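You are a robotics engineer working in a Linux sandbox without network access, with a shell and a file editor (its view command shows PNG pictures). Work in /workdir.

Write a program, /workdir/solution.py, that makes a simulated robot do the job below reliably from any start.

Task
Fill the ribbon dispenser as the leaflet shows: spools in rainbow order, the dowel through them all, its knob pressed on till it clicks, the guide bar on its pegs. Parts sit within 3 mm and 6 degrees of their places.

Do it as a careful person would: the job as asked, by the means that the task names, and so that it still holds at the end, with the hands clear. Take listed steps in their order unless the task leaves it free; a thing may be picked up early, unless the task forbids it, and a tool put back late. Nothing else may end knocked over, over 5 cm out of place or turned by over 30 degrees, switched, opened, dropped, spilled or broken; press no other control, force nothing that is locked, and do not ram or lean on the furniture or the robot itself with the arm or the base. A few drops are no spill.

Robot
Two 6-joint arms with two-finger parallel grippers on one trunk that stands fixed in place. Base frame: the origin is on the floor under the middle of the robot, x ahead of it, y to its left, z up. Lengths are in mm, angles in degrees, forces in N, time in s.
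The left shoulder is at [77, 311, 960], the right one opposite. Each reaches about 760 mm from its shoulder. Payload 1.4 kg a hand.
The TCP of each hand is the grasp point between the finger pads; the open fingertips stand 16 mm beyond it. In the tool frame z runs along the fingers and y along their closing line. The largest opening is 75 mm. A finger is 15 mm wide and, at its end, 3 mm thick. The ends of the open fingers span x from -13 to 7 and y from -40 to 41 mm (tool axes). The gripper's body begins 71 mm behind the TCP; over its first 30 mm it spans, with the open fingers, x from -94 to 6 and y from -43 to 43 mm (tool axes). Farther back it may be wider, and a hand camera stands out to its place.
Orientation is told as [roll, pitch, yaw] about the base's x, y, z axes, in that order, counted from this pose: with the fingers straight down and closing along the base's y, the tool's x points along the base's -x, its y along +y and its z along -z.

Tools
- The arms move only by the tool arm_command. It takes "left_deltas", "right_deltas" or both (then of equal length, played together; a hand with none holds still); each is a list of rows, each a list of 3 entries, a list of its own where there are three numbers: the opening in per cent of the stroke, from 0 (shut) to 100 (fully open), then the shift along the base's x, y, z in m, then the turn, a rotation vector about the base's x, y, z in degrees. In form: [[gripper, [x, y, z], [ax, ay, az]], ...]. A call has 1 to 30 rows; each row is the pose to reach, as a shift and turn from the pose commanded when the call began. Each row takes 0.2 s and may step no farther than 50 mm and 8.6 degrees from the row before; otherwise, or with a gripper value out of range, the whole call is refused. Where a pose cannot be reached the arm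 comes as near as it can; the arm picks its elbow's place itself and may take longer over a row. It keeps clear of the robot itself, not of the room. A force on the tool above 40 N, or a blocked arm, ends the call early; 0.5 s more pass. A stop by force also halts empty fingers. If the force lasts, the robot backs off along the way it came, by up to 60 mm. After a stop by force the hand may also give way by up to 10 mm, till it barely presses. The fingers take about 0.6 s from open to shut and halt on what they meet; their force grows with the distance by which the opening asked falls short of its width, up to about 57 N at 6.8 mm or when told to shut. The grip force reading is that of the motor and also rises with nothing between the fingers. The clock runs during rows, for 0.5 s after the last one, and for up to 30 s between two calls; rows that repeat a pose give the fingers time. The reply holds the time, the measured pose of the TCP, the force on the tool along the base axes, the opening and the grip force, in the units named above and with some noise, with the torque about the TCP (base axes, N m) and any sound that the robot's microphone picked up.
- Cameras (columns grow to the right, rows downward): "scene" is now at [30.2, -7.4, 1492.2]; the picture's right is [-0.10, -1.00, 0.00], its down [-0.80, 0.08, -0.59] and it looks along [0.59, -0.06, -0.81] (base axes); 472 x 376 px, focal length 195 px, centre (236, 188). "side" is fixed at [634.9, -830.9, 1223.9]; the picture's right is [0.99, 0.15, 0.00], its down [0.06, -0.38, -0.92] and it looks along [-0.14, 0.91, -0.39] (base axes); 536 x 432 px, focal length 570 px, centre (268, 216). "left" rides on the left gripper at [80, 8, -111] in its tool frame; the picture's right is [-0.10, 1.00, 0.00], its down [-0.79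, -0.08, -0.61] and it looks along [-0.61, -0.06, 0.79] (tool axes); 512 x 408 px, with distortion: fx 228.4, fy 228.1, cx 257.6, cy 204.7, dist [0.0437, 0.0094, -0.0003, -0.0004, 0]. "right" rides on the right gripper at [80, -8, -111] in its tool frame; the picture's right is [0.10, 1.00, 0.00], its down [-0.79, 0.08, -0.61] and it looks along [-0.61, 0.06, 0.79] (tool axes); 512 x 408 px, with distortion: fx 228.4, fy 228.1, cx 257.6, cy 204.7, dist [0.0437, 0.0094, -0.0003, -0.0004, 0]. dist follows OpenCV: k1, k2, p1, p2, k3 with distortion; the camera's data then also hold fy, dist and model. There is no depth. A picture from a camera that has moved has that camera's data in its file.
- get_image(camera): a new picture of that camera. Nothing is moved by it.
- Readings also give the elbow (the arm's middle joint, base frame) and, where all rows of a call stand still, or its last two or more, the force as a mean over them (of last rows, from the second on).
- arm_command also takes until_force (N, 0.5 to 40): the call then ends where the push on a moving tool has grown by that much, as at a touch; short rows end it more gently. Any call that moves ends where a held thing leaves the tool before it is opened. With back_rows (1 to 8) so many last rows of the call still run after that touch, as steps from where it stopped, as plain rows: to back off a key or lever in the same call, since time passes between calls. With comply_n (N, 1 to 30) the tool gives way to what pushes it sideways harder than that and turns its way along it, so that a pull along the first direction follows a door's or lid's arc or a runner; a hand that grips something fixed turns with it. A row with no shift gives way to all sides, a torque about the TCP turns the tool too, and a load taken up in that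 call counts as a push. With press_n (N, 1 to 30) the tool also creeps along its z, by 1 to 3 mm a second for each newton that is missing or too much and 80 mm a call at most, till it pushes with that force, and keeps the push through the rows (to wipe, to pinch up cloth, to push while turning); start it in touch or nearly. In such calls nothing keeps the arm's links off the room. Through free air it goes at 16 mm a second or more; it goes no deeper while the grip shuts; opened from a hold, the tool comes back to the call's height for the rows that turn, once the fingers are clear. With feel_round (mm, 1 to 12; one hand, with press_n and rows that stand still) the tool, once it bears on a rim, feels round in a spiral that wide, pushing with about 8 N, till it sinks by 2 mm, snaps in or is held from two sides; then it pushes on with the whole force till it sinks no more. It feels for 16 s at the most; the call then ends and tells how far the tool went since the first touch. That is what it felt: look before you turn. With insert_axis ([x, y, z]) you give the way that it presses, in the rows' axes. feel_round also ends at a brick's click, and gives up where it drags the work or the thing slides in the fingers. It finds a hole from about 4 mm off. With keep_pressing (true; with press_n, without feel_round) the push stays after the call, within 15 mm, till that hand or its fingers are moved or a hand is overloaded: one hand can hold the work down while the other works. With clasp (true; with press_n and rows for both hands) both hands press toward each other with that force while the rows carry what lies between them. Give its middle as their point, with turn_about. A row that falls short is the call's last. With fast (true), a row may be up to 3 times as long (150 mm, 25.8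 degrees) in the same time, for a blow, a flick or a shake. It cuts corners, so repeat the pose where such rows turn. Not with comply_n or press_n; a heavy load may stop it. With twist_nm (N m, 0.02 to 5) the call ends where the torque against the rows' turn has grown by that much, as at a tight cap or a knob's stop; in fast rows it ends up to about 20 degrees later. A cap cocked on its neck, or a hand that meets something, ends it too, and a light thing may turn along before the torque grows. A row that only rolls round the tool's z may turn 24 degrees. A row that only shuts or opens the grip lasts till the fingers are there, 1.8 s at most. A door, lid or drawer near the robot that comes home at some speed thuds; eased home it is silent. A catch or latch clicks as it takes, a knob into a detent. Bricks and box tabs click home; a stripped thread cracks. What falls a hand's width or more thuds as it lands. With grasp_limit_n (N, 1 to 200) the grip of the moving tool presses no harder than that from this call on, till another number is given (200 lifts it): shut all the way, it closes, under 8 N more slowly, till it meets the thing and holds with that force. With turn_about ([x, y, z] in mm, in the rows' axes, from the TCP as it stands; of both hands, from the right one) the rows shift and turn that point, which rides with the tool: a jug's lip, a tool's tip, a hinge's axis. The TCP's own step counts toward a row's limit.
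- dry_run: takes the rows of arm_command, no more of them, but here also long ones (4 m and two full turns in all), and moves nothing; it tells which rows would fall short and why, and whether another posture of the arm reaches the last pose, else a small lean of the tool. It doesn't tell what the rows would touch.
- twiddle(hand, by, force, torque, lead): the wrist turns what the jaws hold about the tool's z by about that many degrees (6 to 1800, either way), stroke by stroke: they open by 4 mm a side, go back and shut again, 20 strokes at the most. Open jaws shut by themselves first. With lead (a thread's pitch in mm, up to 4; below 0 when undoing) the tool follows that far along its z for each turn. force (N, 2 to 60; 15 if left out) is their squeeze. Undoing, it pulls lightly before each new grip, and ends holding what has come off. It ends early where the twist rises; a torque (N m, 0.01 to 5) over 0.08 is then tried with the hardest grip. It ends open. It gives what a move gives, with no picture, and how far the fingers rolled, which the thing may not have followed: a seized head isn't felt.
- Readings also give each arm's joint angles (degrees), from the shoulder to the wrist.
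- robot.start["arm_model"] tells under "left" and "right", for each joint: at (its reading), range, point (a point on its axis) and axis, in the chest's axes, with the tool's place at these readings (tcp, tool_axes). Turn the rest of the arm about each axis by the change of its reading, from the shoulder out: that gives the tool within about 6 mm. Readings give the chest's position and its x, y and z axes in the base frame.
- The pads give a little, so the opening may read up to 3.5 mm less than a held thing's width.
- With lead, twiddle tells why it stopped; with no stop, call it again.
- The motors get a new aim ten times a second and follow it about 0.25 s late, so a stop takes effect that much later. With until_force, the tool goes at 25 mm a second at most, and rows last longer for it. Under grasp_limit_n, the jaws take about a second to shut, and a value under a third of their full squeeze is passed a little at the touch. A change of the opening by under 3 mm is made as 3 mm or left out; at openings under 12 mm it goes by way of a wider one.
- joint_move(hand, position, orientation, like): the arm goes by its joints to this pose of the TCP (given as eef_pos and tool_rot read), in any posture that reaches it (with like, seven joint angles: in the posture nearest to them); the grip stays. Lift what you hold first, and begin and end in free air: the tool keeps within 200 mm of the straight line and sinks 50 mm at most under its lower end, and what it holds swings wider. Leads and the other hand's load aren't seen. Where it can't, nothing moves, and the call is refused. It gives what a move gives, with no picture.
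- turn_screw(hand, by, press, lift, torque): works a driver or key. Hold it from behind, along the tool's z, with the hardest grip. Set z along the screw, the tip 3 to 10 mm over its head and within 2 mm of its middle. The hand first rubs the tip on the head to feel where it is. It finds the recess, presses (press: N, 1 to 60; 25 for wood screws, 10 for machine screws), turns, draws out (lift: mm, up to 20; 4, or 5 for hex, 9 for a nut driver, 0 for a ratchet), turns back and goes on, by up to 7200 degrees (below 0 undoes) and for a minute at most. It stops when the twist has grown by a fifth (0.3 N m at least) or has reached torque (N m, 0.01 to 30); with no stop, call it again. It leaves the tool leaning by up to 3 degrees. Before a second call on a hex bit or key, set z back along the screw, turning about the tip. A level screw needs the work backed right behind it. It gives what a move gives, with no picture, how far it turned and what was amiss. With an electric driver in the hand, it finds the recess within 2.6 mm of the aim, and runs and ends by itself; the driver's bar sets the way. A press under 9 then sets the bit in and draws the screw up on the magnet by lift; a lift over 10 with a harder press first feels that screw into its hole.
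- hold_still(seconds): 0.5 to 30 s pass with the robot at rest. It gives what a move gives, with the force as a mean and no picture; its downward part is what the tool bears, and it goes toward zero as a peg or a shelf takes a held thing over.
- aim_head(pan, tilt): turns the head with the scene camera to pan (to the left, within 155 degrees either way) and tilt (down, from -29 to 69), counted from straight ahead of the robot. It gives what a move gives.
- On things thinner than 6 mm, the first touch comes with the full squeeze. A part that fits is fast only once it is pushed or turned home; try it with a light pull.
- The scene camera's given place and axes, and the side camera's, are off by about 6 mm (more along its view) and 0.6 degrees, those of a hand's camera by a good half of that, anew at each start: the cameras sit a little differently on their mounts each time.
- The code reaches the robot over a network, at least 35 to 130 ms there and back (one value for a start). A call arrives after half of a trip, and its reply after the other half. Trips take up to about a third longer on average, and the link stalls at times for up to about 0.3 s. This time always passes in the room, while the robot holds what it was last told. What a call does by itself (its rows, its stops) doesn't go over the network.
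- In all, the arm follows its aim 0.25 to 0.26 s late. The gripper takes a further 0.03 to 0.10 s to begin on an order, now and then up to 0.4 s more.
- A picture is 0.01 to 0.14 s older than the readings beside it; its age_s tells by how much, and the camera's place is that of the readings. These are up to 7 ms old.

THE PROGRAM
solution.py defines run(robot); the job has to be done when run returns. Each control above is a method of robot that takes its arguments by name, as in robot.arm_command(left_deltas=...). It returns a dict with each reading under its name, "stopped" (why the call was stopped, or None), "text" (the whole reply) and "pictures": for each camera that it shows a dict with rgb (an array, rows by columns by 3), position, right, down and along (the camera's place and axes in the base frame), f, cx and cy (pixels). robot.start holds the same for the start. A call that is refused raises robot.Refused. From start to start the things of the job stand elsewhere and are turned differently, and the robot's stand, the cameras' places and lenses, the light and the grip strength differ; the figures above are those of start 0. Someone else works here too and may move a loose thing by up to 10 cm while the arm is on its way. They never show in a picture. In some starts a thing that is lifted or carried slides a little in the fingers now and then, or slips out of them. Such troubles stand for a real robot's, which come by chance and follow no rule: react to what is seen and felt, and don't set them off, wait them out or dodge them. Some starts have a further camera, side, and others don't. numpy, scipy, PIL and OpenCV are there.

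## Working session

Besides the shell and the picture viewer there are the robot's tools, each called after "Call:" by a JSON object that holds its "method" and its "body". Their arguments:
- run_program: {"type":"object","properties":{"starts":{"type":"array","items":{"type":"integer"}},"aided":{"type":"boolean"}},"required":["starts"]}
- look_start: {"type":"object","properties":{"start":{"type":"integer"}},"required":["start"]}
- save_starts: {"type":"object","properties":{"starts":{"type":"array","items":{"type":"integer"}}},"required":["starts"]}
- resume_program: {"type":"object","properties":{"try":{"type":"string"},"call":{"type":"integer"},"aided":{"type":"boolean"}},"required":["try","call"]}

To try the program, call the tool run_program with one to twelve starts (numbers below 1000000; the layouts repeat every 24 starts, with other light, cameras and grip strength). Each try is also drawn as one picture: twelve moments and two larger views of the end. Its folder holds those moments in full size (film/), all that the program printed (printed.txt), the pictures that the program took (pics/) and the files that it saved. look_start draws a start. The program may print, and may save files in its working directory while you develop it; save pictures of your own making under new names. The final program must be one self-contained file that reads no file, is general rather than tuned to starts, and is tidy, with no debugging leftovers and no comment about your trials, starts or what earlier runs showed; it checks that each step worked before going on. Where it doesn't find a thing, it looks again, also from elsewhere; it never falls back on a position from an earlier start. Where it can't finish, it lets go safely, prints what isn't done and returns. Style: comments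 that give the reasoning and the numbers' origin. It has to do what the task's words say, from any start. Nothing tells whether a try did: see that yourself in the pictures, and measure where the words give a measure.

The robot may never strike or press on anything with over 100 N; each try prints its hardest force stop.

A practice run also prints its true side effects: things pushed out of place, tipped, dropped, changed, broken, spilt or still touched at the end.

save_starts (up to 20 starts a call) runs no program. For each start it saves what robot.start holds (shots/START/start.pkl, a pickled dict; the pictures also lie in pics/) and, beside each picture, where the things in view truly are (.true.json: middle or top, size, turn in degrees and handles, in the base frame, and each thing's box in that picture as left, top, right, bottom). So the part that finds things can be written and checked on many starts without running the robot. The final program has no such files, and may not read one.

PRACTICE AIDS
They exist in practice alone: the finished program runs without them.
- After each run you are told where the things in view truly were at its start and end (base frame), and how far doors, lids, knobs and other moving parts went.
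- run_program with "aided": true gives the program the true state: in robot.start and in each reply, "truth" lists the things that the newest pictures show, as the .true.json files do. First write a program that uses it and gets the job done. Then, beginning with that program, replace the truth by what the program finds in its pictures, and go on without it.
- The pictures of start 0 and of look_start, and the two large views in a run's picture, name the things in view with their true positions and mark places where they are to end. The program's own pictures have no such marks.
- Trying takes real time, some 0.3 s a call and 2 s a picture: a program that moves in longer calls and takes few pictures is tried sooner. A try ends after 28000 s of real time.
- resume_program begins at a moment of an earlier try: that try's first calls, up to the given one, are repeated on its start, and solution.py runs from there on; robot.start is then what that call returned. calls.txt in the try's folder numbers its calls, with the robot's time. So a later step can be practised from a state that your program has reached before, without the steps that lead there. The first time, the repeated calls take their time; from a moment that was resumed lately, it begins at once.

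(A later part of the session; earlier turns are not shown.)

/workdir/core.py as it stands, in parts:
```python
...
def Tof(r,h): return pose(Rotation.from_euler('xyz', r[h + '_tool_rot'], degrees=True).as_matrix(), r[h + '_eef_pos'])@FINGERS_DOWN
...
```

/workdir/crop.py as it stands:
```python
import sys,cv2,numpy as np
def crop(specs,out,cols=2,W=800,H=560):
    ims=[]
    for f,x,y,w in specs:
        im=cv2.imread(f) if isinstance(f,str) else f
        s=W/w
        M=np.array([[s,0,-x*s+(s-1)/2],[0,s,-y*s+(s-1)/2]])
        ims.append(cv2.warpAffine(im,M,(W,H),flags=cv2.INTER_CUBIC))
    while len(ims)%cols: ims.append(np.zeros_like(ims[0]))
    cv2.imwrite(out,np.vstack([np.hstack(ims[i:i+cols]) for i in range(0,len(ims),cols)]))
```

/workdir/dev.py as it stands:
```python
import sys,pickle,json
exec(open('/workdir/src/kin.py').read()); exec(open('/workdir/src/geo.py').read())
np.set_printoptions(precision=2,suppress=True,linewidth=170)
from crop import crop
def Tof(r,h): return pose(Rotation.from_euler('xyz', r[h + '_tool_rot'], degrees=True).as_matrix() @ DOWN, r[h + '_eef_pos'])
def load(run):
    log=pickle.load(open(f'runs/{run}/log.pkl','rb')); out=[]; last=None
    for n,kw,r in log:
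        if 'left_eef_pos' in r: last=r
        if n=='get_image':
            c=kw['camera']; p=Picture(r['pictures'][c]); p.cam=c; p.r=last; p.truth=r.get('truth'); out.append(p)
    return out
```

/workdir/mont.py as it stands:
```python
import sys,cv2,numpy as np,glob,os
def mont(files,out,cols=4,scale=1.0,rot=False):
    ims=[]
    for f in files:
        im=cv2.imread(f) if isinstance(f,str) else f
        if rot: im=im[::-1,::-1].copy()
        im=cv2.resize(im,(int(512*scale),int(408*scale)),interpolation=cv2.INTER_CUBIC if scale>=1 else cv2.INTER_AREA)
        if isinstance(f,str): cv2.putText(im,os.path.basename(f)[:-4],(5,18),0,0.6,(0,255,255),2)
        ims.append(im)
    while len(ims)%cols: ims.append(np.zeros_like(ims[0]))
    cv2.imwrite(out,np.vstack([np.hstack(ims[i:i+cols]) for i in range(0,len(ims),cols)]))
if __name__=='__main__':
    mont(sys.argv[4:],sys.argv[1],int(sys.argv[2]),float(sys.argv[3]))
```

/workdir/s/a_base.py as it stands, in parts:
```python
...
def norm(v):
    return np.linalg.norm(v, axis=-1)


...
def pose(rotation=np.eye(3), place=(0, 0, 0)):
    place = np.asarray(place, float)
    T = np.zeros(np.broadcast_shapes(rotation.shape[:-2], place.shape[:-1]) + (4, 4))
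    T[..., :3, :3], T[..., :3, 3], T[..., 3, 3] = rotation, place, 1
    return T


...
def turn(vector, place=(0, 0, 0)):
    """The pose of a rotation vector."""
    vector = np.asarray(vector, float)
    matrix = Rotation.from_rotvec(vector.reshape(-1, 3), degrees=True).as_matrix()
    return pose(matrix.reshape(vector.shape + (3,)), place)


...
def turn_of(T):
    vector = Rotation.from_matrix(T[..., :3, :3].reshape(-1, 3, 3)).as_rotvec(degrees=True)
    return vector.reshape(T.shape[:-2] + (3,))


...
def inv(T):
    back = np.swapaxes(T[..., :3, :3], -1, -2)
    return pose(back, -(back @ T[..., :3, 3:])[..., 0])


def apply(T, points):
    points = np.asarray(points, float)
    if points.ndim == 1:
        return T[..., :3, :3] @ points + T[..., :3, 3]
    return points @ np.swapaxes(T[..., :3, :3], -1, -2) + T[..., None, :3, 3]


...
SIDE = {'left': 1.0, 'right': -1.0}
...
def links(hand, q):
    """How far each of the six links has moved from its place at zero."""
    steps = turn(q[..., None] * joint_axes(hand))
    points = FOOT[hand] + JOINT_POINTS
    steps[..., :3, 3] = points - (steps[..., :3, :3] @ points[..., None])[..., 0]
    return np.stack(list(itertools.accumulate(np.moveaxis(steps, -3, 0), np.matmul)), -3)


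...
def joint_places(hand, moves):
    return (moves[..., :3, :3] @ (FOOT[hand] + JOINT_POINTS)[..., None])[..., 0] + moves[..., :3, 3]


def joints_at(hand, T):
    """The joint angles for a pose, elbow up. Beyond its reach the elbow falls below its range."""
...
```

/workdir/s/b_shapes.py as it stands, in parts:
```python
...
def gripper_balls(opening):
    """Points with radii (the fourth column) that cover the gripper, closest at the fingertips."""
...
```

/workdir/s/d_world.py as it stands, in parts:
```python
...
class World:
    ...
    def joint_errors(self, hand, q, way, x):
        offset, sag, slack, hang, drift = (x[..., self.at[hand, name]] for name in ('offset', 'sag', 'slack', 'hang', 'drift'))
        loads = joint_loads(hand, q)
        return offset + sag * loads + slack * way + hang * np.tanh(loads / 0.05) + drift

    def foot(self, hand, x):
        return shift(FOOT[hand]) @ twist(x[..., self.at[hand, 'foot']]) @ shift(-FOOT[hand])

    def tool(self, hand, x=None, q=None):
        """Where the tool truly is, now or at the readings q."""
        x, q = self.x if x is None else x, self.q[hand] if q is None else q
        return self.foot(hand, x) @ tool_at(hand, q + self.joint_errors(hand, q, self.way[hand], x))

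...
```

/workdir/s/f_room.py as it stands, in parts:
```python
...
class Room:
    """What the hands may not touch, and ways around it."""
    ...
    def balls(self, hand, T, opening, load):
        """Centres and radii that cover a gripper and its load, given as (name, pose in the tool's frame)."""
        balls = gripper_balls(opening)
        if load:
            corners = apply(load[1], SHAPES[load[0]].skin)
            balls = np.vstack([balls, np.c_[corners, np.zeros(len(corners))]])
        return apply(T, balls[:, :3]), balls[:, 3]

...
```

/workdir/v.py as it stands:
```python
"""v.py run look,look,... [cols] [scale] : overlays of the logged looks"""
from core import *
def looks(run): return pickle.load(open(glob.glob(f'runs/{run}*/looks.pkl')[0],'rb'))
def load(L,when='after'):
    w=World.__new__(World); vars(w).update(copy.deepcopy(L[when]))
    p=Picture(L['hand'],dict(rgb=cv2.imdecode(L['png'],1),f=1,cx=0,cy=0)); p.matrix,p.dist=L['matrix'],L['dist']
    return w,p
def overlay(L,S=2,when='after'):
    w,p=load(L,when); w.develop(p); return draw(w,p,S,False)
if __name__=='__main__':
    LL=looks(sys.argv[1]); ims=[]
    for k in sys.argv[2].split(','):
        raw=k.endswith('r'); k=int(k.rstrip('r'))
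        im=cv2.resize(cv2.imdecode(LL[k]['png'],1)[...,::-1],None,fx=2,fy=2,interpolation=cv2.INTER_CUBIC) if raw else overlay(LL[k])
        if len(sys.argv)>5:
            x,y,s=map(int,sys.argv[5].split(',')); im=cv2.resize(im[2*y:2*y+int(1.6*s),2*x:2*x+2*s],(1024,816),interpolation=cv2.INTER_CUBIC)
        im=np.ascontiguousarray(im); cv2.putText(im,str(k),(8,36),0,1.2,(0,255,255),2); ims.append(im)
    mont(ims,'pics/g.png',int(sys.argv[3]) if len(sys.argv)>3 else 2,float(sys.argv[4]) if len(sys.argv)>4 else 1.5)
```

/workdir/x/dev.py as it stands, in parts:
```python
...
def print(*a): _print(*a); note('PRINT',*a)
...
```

```bash
cd /workdir; cat core.py; sed -n 1,200p fake.py
```

```text
import sys,pickle,json,time,glob,os
for f in sorted(glob.glob('/workdir/s/[a-y]_*.py')): exec(compile(open(f).read(),f,'exec'))
np.set_printoptions(precision=2,suppress=True,linewidth=190)
from mont import mont
from crop import crop
def Tof(r,h): return pose(Rotation.from_euler('xyz', r[h + '_tool_rot'], degrees=True).as_matrix(), r[h + '_eef_pos'])@FINGERS_DOWN
def draw(w,p,S=2,blind=True):
    im=np.clip(p.rgb,0,255).astype(np.uint8)[...,::-1].copy()
    if blind:
        e=cv2.morphologyEx(p.blind,cv2.MORPH_GRADIENT,np.ones((2,2)))>0; im[e]=(255,0,255)
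    im=cv2.resize(im,None,fx=S,fy=S,interpolation=cv2.INTER_CUBIC); cam=w.camera(p.hand); sc=w.scene()
    for n in w.parts:
        pts=w.probes(p,n,cam,sc)[0]
        if len(pts):
            for u in p.project(apply(inv(cam)@sc[n][1],pts)): cv2.circle(im,tuple(np.round((u*S+(S-1)/2)*8).astype(int)),7,(0,255,0),-1,cv2.LINE_AA,3)
    return im
NAMES={'dispenser cradle':'cradle','guide bar':'bar','end knob':'knob','spool dowel':'dowel',**{c+' satin spool':c for c in RAINBOW}}
def middle(w,n):
    return apply(w.pose(n),{'cradle':[0,0,33.5],'dowel':[-98,0,0]}.get(n,[0,0,0]))
def pics(run):
    """yields (hand, data, readings{hand:q}, openings) for each picture of a log"""
    log=pickle.load(open(f'runs/{run}/log.pkl','rb')); last=log[0][2]
    truth={NAMES[t['name']]:t for _,_,r in log for t in r.get('truth',[]) if t['name'] in NAMES}
    out=[(h,last['pictures'][h],last) for h in SIDE]
    for n,kw,r in log:
        if 'left_eef_pos' in r: last=r
        if n=='get_image' and kw['camera'] in SIDE: out.append((kw['camera'],r['pictures'][kw['camera']],last))
    return out,truth
def feed(w,r):
    for h in SIDE:
        q=joints_at(h,Tof(r,h)); w.arm_moved(h,q,np.clip(w.way[h]+(q-w.q[h])/0.5,-1,1)); w.opening[h]=r[h+'_opening']
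RUNS=['009_start%d'%i for i in (1,2,3,4,5,6,8,9,16,19)]
DEBUG=lambda *a:None
def truth_world(P,tr):
    w=World({h:Tof(P[0][2],h) for h in SIDE})
    for n,t in tr.items():
        c=np.array(t['centre']); yaw=t['yaw']
        if n=='cradle': T=turn(yaw*Z,[*c[:2],740])
        elif n=='bar': T=turn(yaw*Z,c)
        elif n=='knob': T=turn(90*Y,c)
        elif n=='dowel': continue
        else:
            a,b=('green','red') if n in('green','red','purple') else ('blue','yellow')
            d=np.array(tr[a]['centre'])-tr[b]['centre']; T=turn(np.degrees(np.arctan2(d[1],d[0]))*Z,c)
        w.put(n,'table',T,along(T,spread([0.5,0.5,0.3],[.3,.3,1])))
        if n in RAINBOW: w.bedded.add(n)
    return w
def layout_world(s):
    tr=pickle.load(open('/workdir/layouts.pkl','rb'))[s]; r=pickle.load(open(f'/workdir/shots/{s}/start.pkl','rb'))
    tr={n:t for n,t in tr.items() if n in SHAPES}
    if 'orange' not in tr: tr['orange']={'centre':2*np.array(tr['blue']['centre'])-tr['yellow']['centre'],'yaw':0}
    w=truth_world([(0,0,r)],tr); T=turn((tr['dowel']['yaw']-27)*Z,tr['dowel']['centre'])@shift(98*X); w.put('dowel','table',T,spread(1,1)); w.bedded.add('dowel')
    room=Room(w)
    for n in w.parts: room.widen(apply(w.pose(n),SHAPES[n].corners))
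    room.widen(apply(w.pose('cradle'),[[340,11,37],[-150,11,37]]))
    return w,room
def full(s,done=7):
    w,room=layout_world(s)
    for n in w.parts: room.admit(n)
    for n in STEPS[:done]: w.put(n,'cradle',w.pose('cradle')@HOMES[n],spread(.5,.5))
    return w,room
def culprit(room,hand,T,opening,ignore=()):
    w=room.world; c,r=room.balls(hand,T[None],opening,None); c=c[0]
    g={n:(sh.distance(apply(inv(P),c),80)-r).min() for n,(sh,P) in w.scene().items() if n not in (hand,*ignore)}
    g['table']=(c[:,2]-r-TABLE_Z).min(); g['walls']=(-(c@room.walls[:,:3].T+room.walls[:,3]).max(-1)-r+20).min()
    return ' '.join('%s %.0f'%(n,v) for n,v in sorted(g.items(),key=lambda a:a[1])[:3])
"""fake.py layouts [exp.py] : the program's logic on a robot without errors, contacts or pictures"""
from core import *
exec(open('x/dev.py').read().split('_study=World.study')[0])
class Refused(Exception): pass
class Fake:
    Refused=Refused
    def __init__(s,n):
        s.start=pickle.load(open(f'shots/{n}/start.pkl','rb')); s.T={h:Tof(s.start,h) for h in SIDE}; s.op={h:75. for h in SIDE}; s.clock=0; s.n=0; s.truth={}; s.log=[]; s.rows=0
    def reply(s):
        r={'clock':s.clock,'stopped':None,'text':''}; r.update({'heard':'snap'} if getattr(s,'click',0) else {}); s.click=0
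        for h in SIDE:
            T=s.T[h]@inv(FINGERS_DOWN); r.update({h+'_eef_pos':T[:3,3],h+'_tool_rot':Rotation.from_matrix(T[:3,:3]).as_euler('xyz',degrees=True),h+'_opening':s.op[h],h+'_wrist_force':np.zeros(3)})
        return r
    def arm_command(s,**k):
        s.n+=1; w=s.job.world
        for h in SIDE:
            rows=k.get(h+'_deltas')
            if rows:
                assert 1<=len(rows)<=30,len(rows)
                a=np.array([[0,0,0]]+[r[1] for r in rows])*1000; b=np.array([[0,0,0]]+[r[2] for r in rows])
                assert norm(np.diff(a,axis=0)).max()<50 and norm(np.diff(b,axis=0)).max()<8.6,('step',norm(np.diff(a,axis=0)).max(),norm(np.diff(b,axis=0)).max())
                if not getattr(s,'pressing',0): s.T[h]=pose(turn(b[-1])[:3,:3]@s.job.rig.aim[h][:3,:3],s.job.rig.aim[h][:3,3]+a[-1])
                o=rows[-1][0]*.75
                if o<1 and s.op[h]>1 and not w.load(h) and s.job.rig.grip[h]==0:
                    p=s.T[h][:3,3]+8*s.T[h][:3,2]; n=min(w.parts,key=lambda n:SHAPES[n].distance(apply(inv(w.pose(n)),p[None]),500)[0])
                    s.op[h]={'spool':54,'knob':22,'bar':16,'cradle':60,'dowel':22 if norm(w.pose('dowel')[:3,3]-p)<25 else 9}[kind(n)]-1.2
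                elif o>=1: s.op[h]=o
                n=len(rows)
        s.clock+=0.2*n+0.8; return s.reply()
    def get_image(s,camera): s.n+=1; s.clock+=1.5; return {'pictures':s.start['pictures']}
LAG[:]=0
for k in WEIGHTS: WEIGHTS[k]=(0,WEIGHTS[k][1])
def fstudy(w,p,wanted=()):
    cam=w.camera(p.hand); seen=set(); sc=w.scene()
    for n in w.parts:
        pts=apply(w.pose(n),SHAPES[n].skin[::3]); c=apply(inv(cam),pts); uv=p.project(c); ok=(c[:,2]>40)&(uv>5).all(1)&(uv<p.size-5).all(1)&(norm(c)<700)
        if ok.any():
            own=cast(cam[:3,3],unit(pts[ok]-cam[:3,3]),sc)[2]
            if (own==n).sum()>0.08*min(len(pts),100): seen.add(n); w.misses[n]=0
    w.P*=0.05; p.blind=np.zeros(p.size[::-1],np.float32); note('look',p.hand[0],wanted or '',*['MISS '+n for n in wanted if n not in seen]); return seen
World.study=fstudy
_press=Rig.press
def fpress(s,rests,forces,*a,**k):
    s.robot.pressing=1; s.robot.click=max(norm(f) for f in forces.values())>11; r=_press(s,rests,forces,*a,**k); s.robot.pressing=0; return r
Rig.press=fpress
src=open('x/dev.py').read(); exec(src[src.index('def traced'):src.index('def run(robot)')]); exec(src[src.index('def fitstate'):])
def checkpoint(job,tag): note('CHECKPOINT',tag)
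RESUME=None
import signal
def alarm(*a): raise TimeoutError()
signal.signal(signal.SIGALRM,alarm)
if len(sys.argv)>2: exec(open(sys.argv[2]).read())
for n in eval(sys.argv[1]+',') if ',' in sys.argv[1] or sys.argv[1].isdigit() else eval(sys.argv[1]):
    robot=Fake(n); STATE['robot']=robot; LOG.clear(); job=Job(robot); robot.job=job; w0,_=layout_world(n); w=job.world; t0=time.time()
    for k in w0.parts: w.put(k,'table',w0.pose(k),spread(0.5,0.5)); job.room.admit(k)
    w.bedded=set(w0.bedded)
    for k in STEPS[:int(os.environ.get('DONE',0))]: w.put(k,'cradle',w.pose('cradle')@HOMES[k],spread(.5,.5))
    _print('--- layout',n)
    signal.alarm(int(os.environ.get('T',200)))
    try: experiment(job,robot)
    except Exception: print(traceback.format_exc()[-500:])
    signal.alarm(0)
    _print('sim %.0fs real %.0fs calls %d'%(robot.clock,time.time()-t0,robot.n),flush=True); open(f'/tmp/fake{n}.txt','w').write('\n'.join(LOG)+'\n')
```

```bash
cd /workdir; export OMP_NUM_THREADS=1; cat > /tmp/q.py <<'E'
from v import *
M=pickle.load(open('runs/014_start18/moves.pkl','rb')); LL=looks('014_start18')
def wat(n):
    k=max(i for i,L in enumerate(LL) if L['n']<=n); return load(LL[k])[0]
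for m in M:
    if m['hand']=='right' and (m['n'] in (463,473,474,475,476,477) or 496<=m['n']<=505):
        w=wat(m['n']); q=m['q']; true=q+w.joint_errors('right',q,0,w.x); P=apply(w.foot('right',w.x),joint_places('right',links('right',true))); T=w.tool('right',q=q)
        c,r=Room.balls(None,'right',T[None],21,None); i=(c[0,:,2]-r).argmin()
        print(m['n'],'q',q.round(0),'cmd-q',(m['cmd']-q).round(1),'elbow',P[2].round(),'j4',P[3].round(),'wrist',P[4].round(),'tcp',T[:3,3].round(),'z',T[:3,2].round(2),'x',T[:3,0].round(2),'low %.0f'%((c[0,i,2]-r[i])-740),gripper_balls(21)[i].round())
w=wat(476); print(w.pose('cradle').round(2)); print({n:w.pose(n)[:3,3].round() for n in w.parts})
E
python3 - < /tmp/q.py; sed -n 586,660p runs/014_start18/log.txt | cut -c1-200
```

```text
463 q [ 56.  89.  38. -17.  76. 106.] cmd-q [-0.  -0.2  1.2  0.5 -0.4 -0.2] elbow [215. -64. 961.] j4 [344. 128. 861.] wrist [382. 185. 833.] tcp [400. 349. 786.] z [ 0.32  0.87 -0.37] x [-0.84  0.44  0.32] low 8 [-80. -30. -80.  16.]
496 q [ 37.  27.  73.  40.  60. -60.] cmd-q [-0.1 -0.7  0.9 -0.   0.3  0.2] elbow [ 168. -215. 1191.] j4 [ 369.  -63. 1208.] wrist [ 405.  -36. 1149.] tcp [ 444.   50. 1006.] z [ 0.13  0.71 -0.7 ] x [ 0.36 -0.69 -0.63] low 249 [ 2. 12. 16.  0.]
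497 q [  5.  -3. 104.  75.  67. -16.] cmd-q [-0.4 -0.5  0.7 -0.   0.1  0.4] elbow [  61. -301. 1220.] j4 [ 311. -276. 1236.] wrist [ 315. -276. 1162.] tcp [ 277. -228. 1002.] z [ 0.01  0.38 -0.92] x [-0.92 -0.35 -0.16] low 243 [  2. -12.  16.   0.]
498 q [ 67.  78.  65. -41. 107. 102.] cmd-q [ 0.3  0.6 -0.2 -0.8 -0.3  0.1] elbow [ 167.  -45. 1010.] j4 [245. 132. 848.] wrist [274. 198. 829.] tcp [350. 348. 792.] z [ 0.64  0.72 -0.25] x [-0.73  0.68  0.09] low 19 [-80. -30. -80.  16.]
500 q [ 65.  85.  50. -33. 106. 101.] cmd-q [-0.1  0.8 -0.5 -0.1 -0.3  0. ] elbow [174. -43. 976.] j4 [264. 151. 842.] wrist [293. 216. 823.] tcp [370. 366. 786.] z [ 0.65  0.72 -0.25] x [-0.73  0.68  0.08] low 14 [-80. -30. -80.  16.]
502 q [ 62.  99.  19. -18.  93.  99.] cmd-q [ 0.   2.1  1.1 -1.9 -0.5 -0.3] elbow [191. -54. 913.] j4 [306. 161. 849.] wrist [340. 225. 833.] tcp [388. 388. 802.] z [ 0.51  0.83 -0.22] x [-0.83  0.55  0.12] low 25 [-80. -30. -80.  16.]
503 q [ 62.  98.  20. -19.  93.  99.] cmd-q [ 0.   0.9 -1.6  0.4  0.1  0.1] elbow [191. -53. 916.] j4 [306. 161. 850.] wrist [341. 225. 833.] tcp [388. 387. 802.] z [ 0.51  0.83 -0.22] x [-0.83  0.55  0.12] low 25 [-80. -30. -80.  16.]
505 q [ -9. -11. 105.  86.  90.  -9.] cmd-q [-0.5 -0.3  0.6  0.2 -0.2 -0.4] elbow [  22. -296. 1213.] j4 [ 267. -334. 1260.] wrist [ 266. -333. 1186.] tcp [ 219. -335. 1020.] z [-0.02 -0.   -1.  ] x [-1.   -0.02  0.02] low 264 [-7. 12. 16.  0.]
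[[  0.45   0.89   0.   347.89]
 [ -0.89   0.45   0.   442.72]
 [  0.    -0.     1.   739.95]
 [  0.     0.     0.     1.  ]]
{'cradle': array([348., 443., 740.]), 'yellow': array([351., 460., 777.]), 'bar': array([482., 493., 750.]), 'knob': array([309., 545., 777.]), 'blue': array([376., 410., 777.]), 'red': array([325., 510., 777.]), 'orange': array([338., 485., 777.]), 'green': array([363., 435., 777.]), 'dowel': array([405., 356., 777.]), 'purple': array([389., 384., 777.])}
449  1019s watch knob out -25.0 org [ 0.3 -0.2] tip [ 0.2 -0.1] sd [1.52 1.18 1.18] cradle [345.7 441.5] TRUE [-24.7   0.7  -0.2]
449  1019s viewpoint r worth 0.42 moves 29 eye [225.53   3.21 171.02]
451  1023s look#148 r ('cradle', 'knob') cra 0.99/170, red 0.97/34, ora 1.00/38, yel 0.97/40, gre 0.89/44, blu 0.80/69, pur 0.97/35 MISS knob (1.3s)
451  1023s watch knob out -25.0 org [ 0.4 -0.2] tip [ 0.4 -0.1] sd [1.52 1.18 1.18] cradle [345.7 441.6] TRUE [-24.7   0.7  -0.2]
451  1023s take_head ['right'] [] 20.0
451  1023s close_on right dowel 22
451  1023s approach right dowel
455  1033s look#149 r ('dowel',) cra 0.83/94, gre 0.70/43, blu 0.76/63, pur 0.89/46, bar 0.71/14, dow 0.93/30 (1.3s)
456  1036s slide r err [ 0.2  0.3 -0.5] 0.7° F [-0.5 -2.8  0.5]
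457  1036s look#150 r ('dowel',) cra 0.86/90, gre 0.69/39, blu 0.81/63, pur 0.91/53, bar 0.81/16, dow 0.69/36 (1.2s)
458  1039s slide r err [0.6 1.4 5.6] 1.0° F [-3.  -3.8  1.6]
459  1042s shake r dq [ 0.06  0.08 -0.77 -0.26  0.32  0.15] [1.6 2.2 5.9]
460  1045s shake r dq [-0.02 -0.03 -0.69 -0.5   0.1   0.29] [2.1 2.1 7.8]
461  1048s shake r dq [ 0.05 -0.04 -0.84 -0.46  0.38  0.29] [2.4 2.7 8.8]
462  1051s shake r dq [ 0.05  0.07 -1.02 -0.48  0.49  0.13] [2.8 2.9 8.7]
463  1054s shake r dq [ 0.04  0.18 -1.2  -0.46  0.41  0.15] [2.8 3.  8.8]
464  1055s set_grip r 0 -> 20.9
465  1055s look#151 r ('cradle',) cra 0.77/92, gre 0.80/46, blu 0.85/74, pur 0.84/57 !16 (0.8s)
466  1055s look#152 l ('knob',) cra 0.77/97, red 0.74/27, ora 0.80/49, yel 0.65/17, bar 0.59/121 MISS knob (1.8s)
467  1059s slide l err [0.5 1.5 0. ] 0.3° F [0.2 0.9 0.4]
468  1059s look#153 l ('knob',) cra 0.78/94, red 0.59/41, ora 0.59/59, yel 0.68/28, bar 0.56/116 MISS knob (2.2s)
469  1063s slide l err [0.2 0.  0.2] 0.3° F [ 0.1  0.8 -0.5]
470  1069s wiggle l short 2.4 F [ 0.2 -0.2 -0.2]
471  1069s look#154 l ('cradle',) cra 0.79/91, red 0.65/51, ora 0.67/63, yel 0.51/39, bar 0.59/107 (1.1s)
472  1069s look#155 r ('cradle',) cra 0.85/87, gre 0.67/49, blu 0.76/79, pur 0.88/60 (1.0s)
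472  1069s squeeze left
473  1073s press l F 3.0 read 1.7 off 5 r F 3.0 read 2.4 off 17 out -0.7
474  1074s press l F 5.5 read 3.2 off 14 r F 5.5 read 3.3 off 34 out -2.4
475  1076s press l F 8.0 read 5.6 off 22 r F 8.0 read 6.5 off 50 out -4.2
476  1078s press l F 10.5 read 8.8 off 30 r F 10.5 read 9.2 off 67 out -5.9
477  1080s   REPLY ['stopped in row 5 (right hand): the arm was blocked (hand on something outside); the commanded pose is now the measured one']
477  1080s press l F 13.0 read 3.3 off 4 r F 13.0 read 2.0 off 2 out 1.6
478  1081s slide l err [  2.4 -12.9   4. ] 2.8° F [ 1.4 -3.9  3.3]
479  1081s look#156 r ('cradle',) cra 0.74/94 !18, gre 0.74/53, blu 0.83/76, pur 0.91/54, bar 0.80/15 (1.2s)
479  1081s let_go right 30.9
480  1084s set_grip r 30.9 -> 30.6
482  1086s look#157 r ('dowel',) cra 0.89/89 !17, yel 0.68/22, gre 0.85/46, blu 0.77/60, pur 0.89/45, bar 0.75/20, dow 0.84/32 (1.4s)
482  1086s PRINT knob: no click was heard
482  1086s search ['cradle']
482  1086s seat_for knob held [-0.6 -0.   9.1] axis [ 0.74 -0.    0.68] seat [-102.   11.   37.]
482  1086s approach left cradle
483  1091s slide l err [-1.2  3.1  0.3] 0.7° F [ 1.3 -3.7  2.6]
485  1093s PRINT knob: the left hand was held up 12 mm short
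485  1093s search ['cradle']
485  1093s seat_for knob held [-0.6 -0.   9.1] axis [ 0.74 -0.    0.68] seat [-102.   11.   37.]
485  1093s approach left cradle
487  1096s look#158 l ('cradle',) cra 0.92/76 !29, red 0.73/48, ora 0.71/56, yel 0.67/49, bar 0.68/99, kno 0.87/15 (1.6s)
488  1099s slide l err [0.4 0.1 1.8] 0.5° F [ 0.4 -1.1  1.9]
489  1099s look#159 l ('knob',) cra 0.72/93, red 0.62/37, ora 0.70/47, bar 0.58/59, dow 0.82/17 MISS knob (1.7s)
489  1099s viewpoint r worth 0.23 moves 218 eye [237.34 -39.02 175.05]
493  1110s look#160 r ('cradle', 'knob') cra 0.99/111 !15, red 0.97/36, ora 0.98/46, yel 1.00/45, gre 0.87/55, blu 0.87/67, pur 1.00/18 MISS knob (1.9s)
493  1110s watch knob out -25.8 org [0.3 1.1] tip [0.3 1.2] sd [0.38 1.2  0.81] cradle [328.1 473.7] TRUE [-25.7   0.3   1.8]
493  1110s viewpoint r worth 0.95 moves 0 eye [242.44 -34.29 179.29]
494  1110s look#161 r ('cradle', 'knob') cra 0.97/109 !37, red 0.94/35, ora 1.00/41, yel 1.00/43, gre 0.88/52, blu 0.88/64, pur 1.00/19 MISS knob (1.4s)
494  1110s watch knob out -24.7 org [-0.6  1.1] tip [-0.6  1.2] sd [0.42 1.22 0.81] cradle [328.2 474.8] TRUE [-25.7   0.3   1.8]
494  1110s viewpoint r worth 0.95 moves 0 eye [242.75 -34.33 178.77]
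495  1110s look#162 r ('cradle', 'knob') cra 0.96/107 !18, red 0.97/33, ora 1.00/38, yel 1.00/44, gre 0.83/53, blu 0.86/65, pur 1.00/19 MISS knob (1.4s)
495  1110s watch knob out -24.8 org [-0.6  1.1] tip [-0.6  1.2] sd [0.42 1.21 0.81] cradle [328.2 474.6] TRUE [-25.7   0.3   1.8]
495  1110s take_head ['right'] [] 20.0
495  1110s close_on right dowel 22
495  1110s approach right dowel
499  1132s look#163 r ('dowel',) cra 0.62/99, gre 0.70/50, blu 0.71/100, pur 0.58/90, dow 0.74/19 !15 (0.8s)
500  1134s slide r err [ 2.  -0.9  1.9] 0.3° F [-0.3 -1.6  1.1]
501  1134s look#164 r ('dowel',) cra 0.59/102, gre 0.70/50, blu 0.68/111, pur 0.88/88, dow 0.75/20 (1.0s)
502  1136s   REPLY ['the right forearm leant on something, up to 34 N', 'hardest press of base, trunk or arm so far: 32 N']
503  1138s   REPLY ['the right forearm leant on something, up to 28 N', 'hardest press of base, trunk or arm so far: 32 N']
503  1138s PRINT knob: the right hand was held up 25 mm short
503  1138s search ['cradle']
503  1138s swing
503  1138s set_down left
504  1138s look#165 l ('knob',) bar 0.52/56 MISS knob m:cradle1 (1.6s)
504  1138s park right
505  1152s   REPLY ['the right forearm leant on something, up to 16 N', 'hardest press of base, trunk or arm so far: 32 N']
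506  1157s   REPLY ['hardest press of base, trunk or arm so far: 32 N']
507  1159s   REPLY ['hardest press of base, trunk or arm so far: 32 N']
```

```bash
cd /workdir; ls runs/014_start18/film; cat runs/014_start18/printed.txt | tail -20; python3 - <<'E'
import pickle
L=pickle.load(open('/workdir/runs/014_start18/log.pkl','rb'))
for n,f,kw,r in L:
    if n in (477,502): print(r['text'][:1500]); print()
E
```

```text
00_0s.png
01_49s.png
02_89s.png
03_131s.png
04_193s.png
05_271s.png
06_441s.png
07_611s.png
08_803s.png
09_940s.png
10_1105s.png
11_1281s.png
knob: the knob did not find the tip
knob: no click was heard
knob: the left hand was held up 12 mm short
knob: the right hand was held up 25 mm short
knob: no click was heard
Traceback (most recent call last):
  File "solution.py", line 2274, in run
    experiment(job,robot)
    ~~~~~~~~~~^^^^^^^^^^^
  File "solution.py", line 2305, in experiment
    job.fit('knob'); print('knob',np.round(job.off_home('knob'),1),twist_of(inv(job.stood)@w.pose('cradle')).round()); checkpoint(job,'knob')
    ~~~~~~~^^^^^^^^
  File "solution.py", line 2201, in fit
    self.persist(name, lambda: step(name), lambda: self.in_place(name))
    ~~~~~~~~~~~~^^^^^^^^^^^^^^^^^^^^^^^^^^^^^^^^^^^^^^^^^^^^^^^^^^^^^^^
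  File "solution.py", line 2197, in persist
    raise Failed(f'{what}: given up')
<run_path>.Failed: knob: given up

real 2511s, 190 looks, 575 calls
clock: 1079.7
left_eef_pos: [302.2, 553.1, 775.2]
left_tool_rot: [-52.2, 24.0, 82.6]
left_wrist_force: [-1.0, 1.7, 2.7]
left_torque: [0.32, 0.19, 0.05]
left_opening: 20.9
left_gripper_force: 54.0
left_joint angles: [-70.8, 51.9, 0.0, 104.0, 32.4, 34.5, 19.4]
left_elbow: [134.9, 515.0, 1123.0]
right_eef_pos: [399.8, 354.5, 799.3]
right_tool_rot: [69.3, 20.2, -27.2]
right_wrist_force: [-1.1, -1.6, -0.3]
right_torque: [-0.15, -0.05, -0.05]
right_opening: 20.9
right_gripper_force: 53.9
right_joint angles: [56.5, 89.2, 0.0, 37.7, -17.0, 77.1, 106.8]
right_elbow: [217.0, -62.9, 964.0]
left joints allow a turn about the tool's z of: [140.0, -100.0]
right joints allow a turn about the tool's z of: [10.0, -220.0]
chest position: [-0.1, -0.1, 960.0]
chest axes: [[1.0, 0.0, 0.0001], [0.0, 1.0, 0.0], [-0.0001, 0.0, 1.0]]
head pan, tilt: [48.5, 59.4]
stops so far: 1
stopped in row 5 (right hand): the arm was blocked (hand on something outside); the commanded pose is now the measured one

clock: 1136.5
left_eef_pos: [265.4, 603.6, 776.9]
left_tool_rot: [-58.8, 20.2, 81.4]
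left_wrist_force: [-1.0, -0.3, 1.3]
left_torque: [0.15, 0.11, 0.06]
left_opening: 20.9
left_gripper_force: 54.7
left_joint angles: [-79.2, 59.5, 0.0, 89.9, 47.3, 30.5, 4.0]
left_elbow: [106.0, 543.0, 1094.0]
right_eef_pos: [394.0, 389.1, 821.0]
right_tool_rot: [80.0, 8.7, -33.0]
right_wrist_force: [-1.7, -3.5, 2.5]
right_torque: [-0.05, 0.02, 0.0]
right_opening: 27.7
right_gripper_force: 0.9
right_joint angles: [61.5, 99.2, 0.0, 18.8, -18.1, 93.0, 99.4]
right_elbow: [194.1, -52.9, 918.1]
right joints allow a turn about the tool's z of: [0.0, -70.0]
the right forearm leant on something, up to 34 N
chest position: [0.0, -0.1, 960.0]
chest axes: [[1.0, 0.0, 0.0], [0.0, 1.0, 0.0001], [0.0, -0.0001, 1.0]]
head pan, tilt: [48.5, 59.4]
hardest press of base, trunk or arm so far: 32 N
stops so far: 1
```

View /workdir/runs/014_start18/film.png

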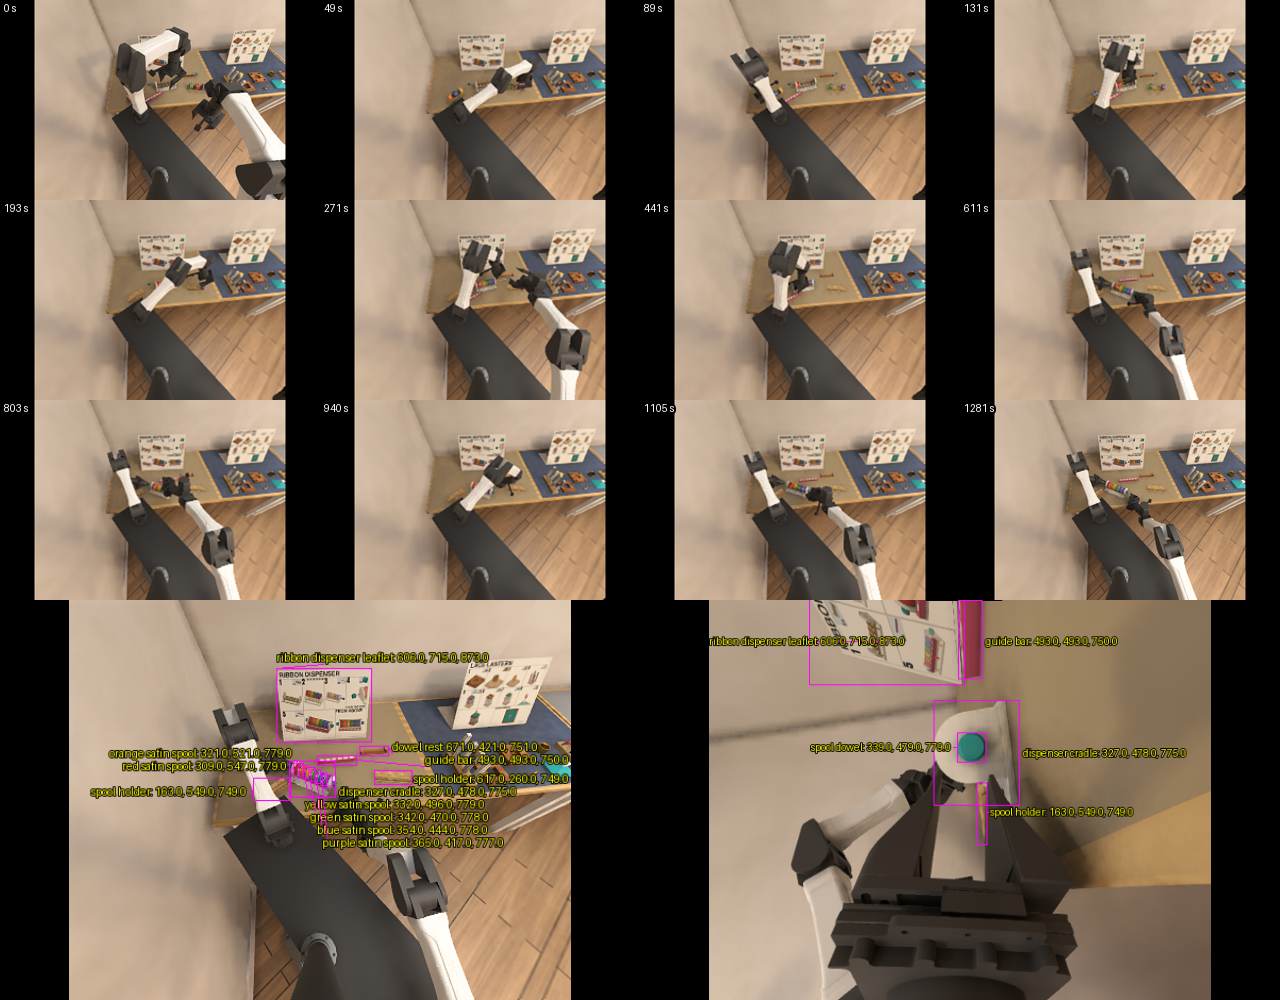

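```bash
cd /workdir; export OMP_NUM_THREADS=1; cat > /tmp/q.py <<'E'
from v import *
import re
for run in ['013_start0','013_start1','013_start3','014_start18']:
    L=pickle.load(open(f'runs/{run}/log.pkl','rb')); aim=None; print(run)
    prev=None
    for n,f,kw,r in L:
        if f!='arm_command': continue
        both=len(kw)==2
        if both and aim is None: aim={h:Tof(prev,h) for h in SIDE}
        if both:
            out=[n,len(kw['left_deltas'])]
            for h in SIDE:
                row=kw[h+'_deltas'][-1]; aim[h]=pose(turn(row[2])[:3,:3]@aim[h][:3,:3],aim[h][:3,3]+1000*np.array(row[1]))
                q=joints_at(h,Tof(r,h)); q0=joints_at(h,Tof(prev,h)); d=joints_at(h,aim[h])-q
                out+=[h[0],d.round(1),'off %.0f %.0f°'%(norm((aim[h]-Tof(r,h))[:3,3]),norm(turn_of(inv(aim[h])@Tof(r,h)))),'mv %.1f'%norm((Tof(r,h)-Tof(prev,h))[:3,3])]
            print(*out,'dt %.1f'%(r['clock']-prev['clock']),r['stopped'] or '',r.get('heard',''))
        else: aim=None
        prev=r
E
python3 - < /tmp/q.py | cut -c1-250 | head -70
```

```text
013_start0
242 8 l [-0.1  0.5 -0.2  0.4 -0.8 -0.4] off 3 1° mv 5.4 r [ 0.5 -0.5  0.4 -2.1 -1.2  0.3] off 11 2° mv 1.4 dt 3.6  
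245 8 l [ 0.7  0.6 -0.3  1.4 -1.5 -0.5] off 11 2° mv 0.6 r [ 1.  -0.6 -0.1 -3.1 -2.2  0.2] off 22 5° mv 1.2 dt 4.4  
248 8 l [ 1.4  0.3  0.9  0.5 -2.3 -0.1] off 20 4° mv 0.9 r [ 1.5 -0.9 -0.  -4.9 -3.2  0.2] off 33 7° mv 0.9 dt 4.2  
251 8 l [ 2.4  0.7  0.1  2.7 -3.3 -0.4] off 32 6° mv 1.8 r [ 2.2 -1.  -0.4 -7.1 -5.   0.2] off 49 10° mv 1.2 dt 4.1  
254 8 l [ 3.5  0.7  0.9  2.5 -4.6 -0.2] off 45 8° mv 1.2 r [ 3.  -1.  -1.4 -8.7 -6.6  0.2] off 65 14° mv 1.4 dt 4.3  
257 8 l [ 4.5  1.   0.6  3.8 -5.9 -0.2] off 58 10° mv 1.2 r [  3.7  -1.2  -1.9 -10.6  -8.4   0.1] off 81 17° mv 1.2 dt 4.0  
260 8 l [ 5.9  1.2  0.9  4.4 -7.5 -0.6] off 74 13° mv 2.0 r [  4.6  -1.5  -2.2 -13.7 -10.6   0.3] off 102 22° mv 2.3 dt 4.3  snap
263 8 l [ 7.7  1.4  1.2  5.6 -9.5 -0.7] off 94 16° mv 2.4 r [  5.9  -1.7  -3.1 -16.9 -13.4   0.3] off 129 27° mv 1.8 dt 4.3  
266 8 l [ 10.5   1.4   2.5   6.6 -13.4  -0.5] off 129 22° mv 8.8 r [  7.7  -1.9  -4.  -22.6 -19.   -0.1] off 169 37° mv 7.6 dt 4.6 stopped in row 8 (left hand): the arm was blocked; the commanded pose is now the measured one 
269 14 l [ 10.4   1.7   2.1   6.9 -13.3  -1. ] off 127 22° mv 0.6 r [  7.7  -2.3  -4.1 -22.  -18.8  -0. ] off 171 37° mv 1.1 dt 5.3  
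013_start1
013_start3
242 8 l [ 0.1  0.8 -1.1  0.7 -0.2 -0.4] off 2 0° mv 3.5 r [ 0.4 -0.1  0.2 -0.9 -1.5 -0. ] off 9 2° mv 3.1 dt 4.3  
245 8 l [ 0.6  0.3  0.1 -0.9 -1.2  0.1] off 6 1° mv 1.8 r [ 1.1 -0.1  0.1 -0.7 -2.9 -0.3] off 19 4° mv 0.9 dt 4.7  
248 8 l [ 1.1  0.2  0.  -1.1 -2.2  0.1] off 12 2° mv 0.6 r [ 1.9 -0.1 -0.  -0.6 -4.1 -0.2] off 30 6° mv 1.0 dt 4.3  
251 8 l [ 1.9  0.4 -0.8 -0.8 -3.6 -0.1] off 22 4° mv 1.3 r [ 2.9 -0.1 -0.  -0.5 -6.2 -0.1] off 46 9° mv 1.9 dt 5.6  
254 8 l [ 2.7  0.1 -0.5 -1.6 -5.  -0.1] off 31 5° mv 1.0 r [ 4.  -0.1 -0.1 -0.6 -8.2 -0.2] off 62 12° mv 1.4 dt 5.0  
257 8 l [ 3.5  0.1 -0.8 -1.8 -6.4  0. ] off 40 7° mv 0.9 r [  5.1  -0.1  -0.   -0.8 -10.1  -0.2] off 78 15° mv 1.5 dt 5.2  
260 8 l [ 4.5  0.  -0.8 -2.5 -8.3 -0.3] off 51 9° mv 1.7 r [  6.6  -0.2   0.   -1.  -12.6  -0.3] off 98 19° mv 1.9 dt 5.5  snap
263 8 l [  5.8  -0.2  -0.8  -3.3 -10.8  -0.3] off 66 11° mv 1.5 r [  8.5  -0.1   0.   -1.2 -15.8  -0.3] off 124 23° mv 2.5 dt 5.0  
266 8 l [  8.   -0.3  -1.   -4.7 -15.1  -0.4] off 92 16° mv 6.5 r [ 11.2  -0.1  -0.2  -1.3 -21.6   0. ] off 164 31° mv 7.4 dt 4.5 stopped in row 8 (right hand): the arm was blocked; the commanded pose is now the measured one 
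269 14 l [  7.9   0.1  -1.3  -4.4 -14.4  -0.8] off 89 16° mv 0.4 r [ 11.2  -0.5   0.1  -1.4 -21.7  -0.2] off 165 32° mv 2.0 dt 6.2  
014_start18
473 5 l [-0.2  0.8 -0.4  0.5 -0.2 -0.3] off 3 1° mv 5.8 r [ 0.9  0.2 -1.2 -0.6 -1.1  0.1] off 18 3° mv 4.8 dt 3.8  
474 5 l [ 0.4  0.9  0.1  1.9 -0.6 -0.3] off 9 3° mv 0.4 r [ 1.9 -0.  -1.5 -0.9 -2.5  0.1] off 35 5° mv 1.6 dt 1.6  
475 5 l [ 0.9  1.   0.6  3.1 -1.  -0.1] off 18 5° mv 0.6 r [ 2.8 -0.3 -1.1 -1.8 -3.9  0.1] off 51 7° mv 1.8 dt 1.5  
476 5 l [ 1.4  1.3  0.9  4.5 -1.5 -0.2] off 26 7° mv 0.4 r [ 3.8 -0.6 -1.2 -2.1 -5.1  0.1] off 67 10° mv 1.5 dt 1.6  
477 5 l [ 2.1  1.6  1.4  6.9 -2.  -0. ] off 38 10° mv 3.8 r [ 5.  -0.6 -2.1 -2.2 -7.2  0.1] off 91 13° mv 5.5 dt 2.1 stopped in row 5 (right hand): the arm was blocked (hand on something outside); the commanded pose is now the measured one 
566 5 l [ 0.5  0.8 -0.2  1.4  0.  -0.1] off 7 2° mv 2.6 r [ 0.8 -0.5 -0.1 -0.9 -2.1 -0.1] off 19 3° mv 2.9 dt 3.9  
567 5 l [ 0.8  1.   0.4  2.2 -0.5  0.1] off 14 4° mv 1.7 r [ 1.6 -0.7 -0.3 -1.1 -3.7 -0.1] off 35 6° mv 2.8 dt 1.6  
568 5 l [ 1.3  1.3  0.6  3.9 -0.6  0. ] off 21 6° mv 0.9 r [ 2.4 -0.9 -0.3 -1.6 -5.3 -0. ] off 52 8° mv 1.4 dt 1.5  
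569 5 l [ 1.9  1.5  1.   5.3 -0.7  0.2] off 29 8° mv 0.6 r [ 3.3 -1.1 -0.7 -1.8 -6.9 -0. ] off 69 11° mv 1.6 dt 1.6  
570 5 l [ 2.5  1.8  1.9  7.3 -0.8  0.5] off 41 12° mv 4.1 r [ 4.5 -1.1 -1.3 -2.4 -9.6  0.1] off 93 15° mv 6.1 dt 2.0 stopped in row 5 (right hand): the arm was blocked; the commanded pose is now the measured one 
```

```bash
cd /workdir; export OMP_NUM_THREADS=1; cat > /tmp/q.py <<'E'
from v import *
for run in sorted(glob.glob('runs/01[0-4]_start*')):
    try: L=pickle.load(open(f'{run}/log.pkl','rb'))
    except Exception: continue
    prev=None
    for e in L:
        if len(e)!=4: break
        n,f,kw,r=e
        if f=='arm_command' and prev is not None:
            for h in SIDE:
                rows=kw.get(h+'_deltas')
                if not rows: continue
                a=1000*np.array([x[1] for x in rows]); b=np.array([x[2] for x in rows]); mv=(Tof(r,h)-Tof(prev,h))[:3,3]; tr=turn_of(Tof(r,h)@inv(Tof(prev,h)))
                sh=norm(a[-1]-mv)
                if (sh>15.5 and len(kw)==2) or sh>22 or r['stopped']:
                    print(run[5:],n,h[0],'rows',len(rows),'moving',(norm(np.diff(a,axis=0,prepend=[[0,0,0]]))>0.01).sum(),'cmd %.1f %.1f° short %.1f %.1f°'%(norm(a[-1]),norm(b[-1]),sh,norm(b[-1]-tr)),'F',np.array(r[h+'_wrist_force']),(r['stopped'] or '')[:60])
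        if 'left_eef_pos' in r: prev=r
E
python3 - < /tmp/q.py | cut -c1-200 | head -70; grep -n -A8 "def press" old/s_013/e_rig.py
```

```text
010_start1 50 l rows 6 moving 5 cmd 39.6 4.6° short 34.4 3.9° F [-0.5 -1.5 12.6] 
010_start1 55 l rows 12 moving 11 cmd 12.8 1.4° short 35.7 3.2° F [ 0.7 -1.9  7.7] 
010_start3 17 r rows 6 moving 5 cmd 45.9 1.2° short 33.4 4.0° F [-1.2 -0.6  3.7] 
013_start0 251 r rows 8 moving 6 cmd 17.3 3.6° short 16.2 3.5° F [-3.4 -6.9  0.5] 
013_start0 254 r rows 8 moving 6 cmd 17.3 3.6° short 16.1 3.2° F [-2.8 -9.3 -0.5] 
013_start0 257 r rows 8 moving 6 cmd 17.3 3.6° short 16.3 3.5° F [ -4.6 -13.3   0.2] 
013_start0 260 l rows 8 moving 6 cmd 18.3 3.1° short 16.3 2.7° F [ 2.6 14.7  1.6] 
013_start0 260 r rows 8 moving 6 cmd 23.2 4.9° short 21.0 4.5° F [ -3.6 -16.   -0.7] 
013_start0 263 l rows 8 moving 6 cmd 22.1 3.7° short 20.0 3.4° F [ 4.6 18.8  0. ] 
013_start0 263 r rows 8 moving 6 cmd 28.9 6.2° short 27.3 5.8° F [ -5.7 -20.2  -1. ] 
013_start0 266 l rows 8 moving 6 cmd 26.0 4.4° short 34.7 6.1° F [1.8 2.6 0.3] stopped in row 8 (left hand): the arm was blocked; the comma
013_start0 266 r rows 8 moving 6 cmd 34.6 7.4° short 41.3 9.9° F [-2.1 -2.9 -0.2] stopped in row 8 (left hand): the arm was blocked; the comma
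013_start1 171 l rows 14 moving 13 cmd 413.3 78.3° short 352.3 66.6° F [ 2.7 -1.1  0.4] 
013_start1 172 l rows 18 moving 18 cmd 349.3 66.4° short 233.1 42.3° F [-0.6  0.2  0.3] 
013_start3 251 r rows 8 moving 6 cmd 17.6 3.1° short 15.8 2.9° F [ 2.4 -7.2  0.2] 
013_start3 254 r rows 8 moving 6 cmd 17.5 3.1° short 16.1 3.0° F [ 3.3 -9.4 -0.9] 
013_start3 257 r rows 8 moving 6 cmd 17.3 3.1° short 15.8 2.9° F [  3.4 -13.   -1.1] 
013_start3 260 r rows 8 moving 6 cmd 22.8 4.2° short 21.0 3.9° F [  4.4 -13.7   0.8] 
013_start3 263 r rows 8 moving 6 cmd 28.0 5.2° short 25.7 4.8° F [  6.6 -19.8   0.2] 
013_start3 266 l rows 8 moving 6 cmd 19.8 3.4° short 26.1 4.7° F [0.  3.2 1.7] stopped in row 8 (right hand): the arm was blocked; the comm
013_start3 266 r rows 8 moving 6 cmd 32.8 6.2° short 40.0 8.1° F [-0.6 -3.   1.9] stopped in row 8 (right hand): the arm was blocked; the comm
014_start18 195 r rows 18 moving 17 cmd 503.8 87.0° short 475.4 87.9° F [0.6 3.5 0.4] 
014_start18 473 r rows 5 moving 4 cmd 23.1 3.0° short 18.4 2.6° F [ 2.1 -1.1 -0.2] 
014_start18 474 r rows 5 moving 4 cmd 18.2 2.6° short 16.6 2.4° F [ 1.7 -2.6 -1.1] 
014_start18 475 r rows 5 moving 4 cmd 18.1 2.6° short 16.5 2.5° F [ 3.3 -5.5 -0.8] 
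014_start18 476 r rows 5 moving 4 cmd 18.1 2.6° short 16.6 2.3° F [ 3.6 -8.5  0.2] 
014_start18 477 l rows 5 moving 4 cmd 8.4 2.1° short 12.2 3.4° F [-1.   1.7  2.7] stopped in row 5 (right hand): the arm was blocked (hand on 
014_start18 477 r rows 5 moving 4 cmd 17.9 2.5° short 23.3 3.5° F [-1.1 -1.6 -0.3] stopped in row 5 (right hand): the arm was blocked (hand on 
014_start18 502 r rows 5 moving 4 cmd 22.7 9.9° short 23.1 1.1° F [-1.7 -3.5  2.5] 
014_start18 503 r rows 3 moving 3 cmd 28.8 1.4° short 29.3 1.7° F [-1.9 -2.6  0.7] 
014_start18 566 r rows 5 moving 4 cmd 21.8 3.5° short 19.4 3.2° F [-0.8 -3.5  1.4] 
014_start18 567 r rows 5 moving 4 cmd 18.8 2.8° short 16.0 2.5° F [ 1.3 -2.8  0.1] 
014_start18 568 r rows 5 moving 4 cmd 18.6 2.8° short 17.2 2.7° F [ 2.8 -2.7 -0.8] 
014_start18 569 r rows 5 moving 4 cmd 18.6 2.8° short 17.1 2.6° F [ 3.2 -7.8 -0.4] 
014_start18 570 l rows 5 moving 4 cmd 8.3 2.2° short 12.3 3.5° F [-2.1  0.8  1.9] stopped in row 5 (right hand): the arm was blocked; the comm
014_start18 570 r rows 5 moving 4 cmd 18.5 2.7° short 24.4 4.0° F [ 0.5 -1.4  0.5] stopped in row 5 (right hand): the arm was blocked; the comm
80:    def press(self, rests, forces, rows):
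81-        """Both hands push with these forces while they are where the readings `rests` put them."""
82-        aims = {}
83-        for hand, rest in rests.items():
84-            goal = rest + self.effort(hand, self.world.q[hand], np.zeros(3), forces[hand])
85-            aims[hand] = tool_at(hand, np.linspace(joints_at(hand, self.aim[hand]), goal, rows + 1)[[*range(1, rows + 1), -1, -1]])
86-        return self.command(aims, {})
87-
88-    def relax(self, hand):
```

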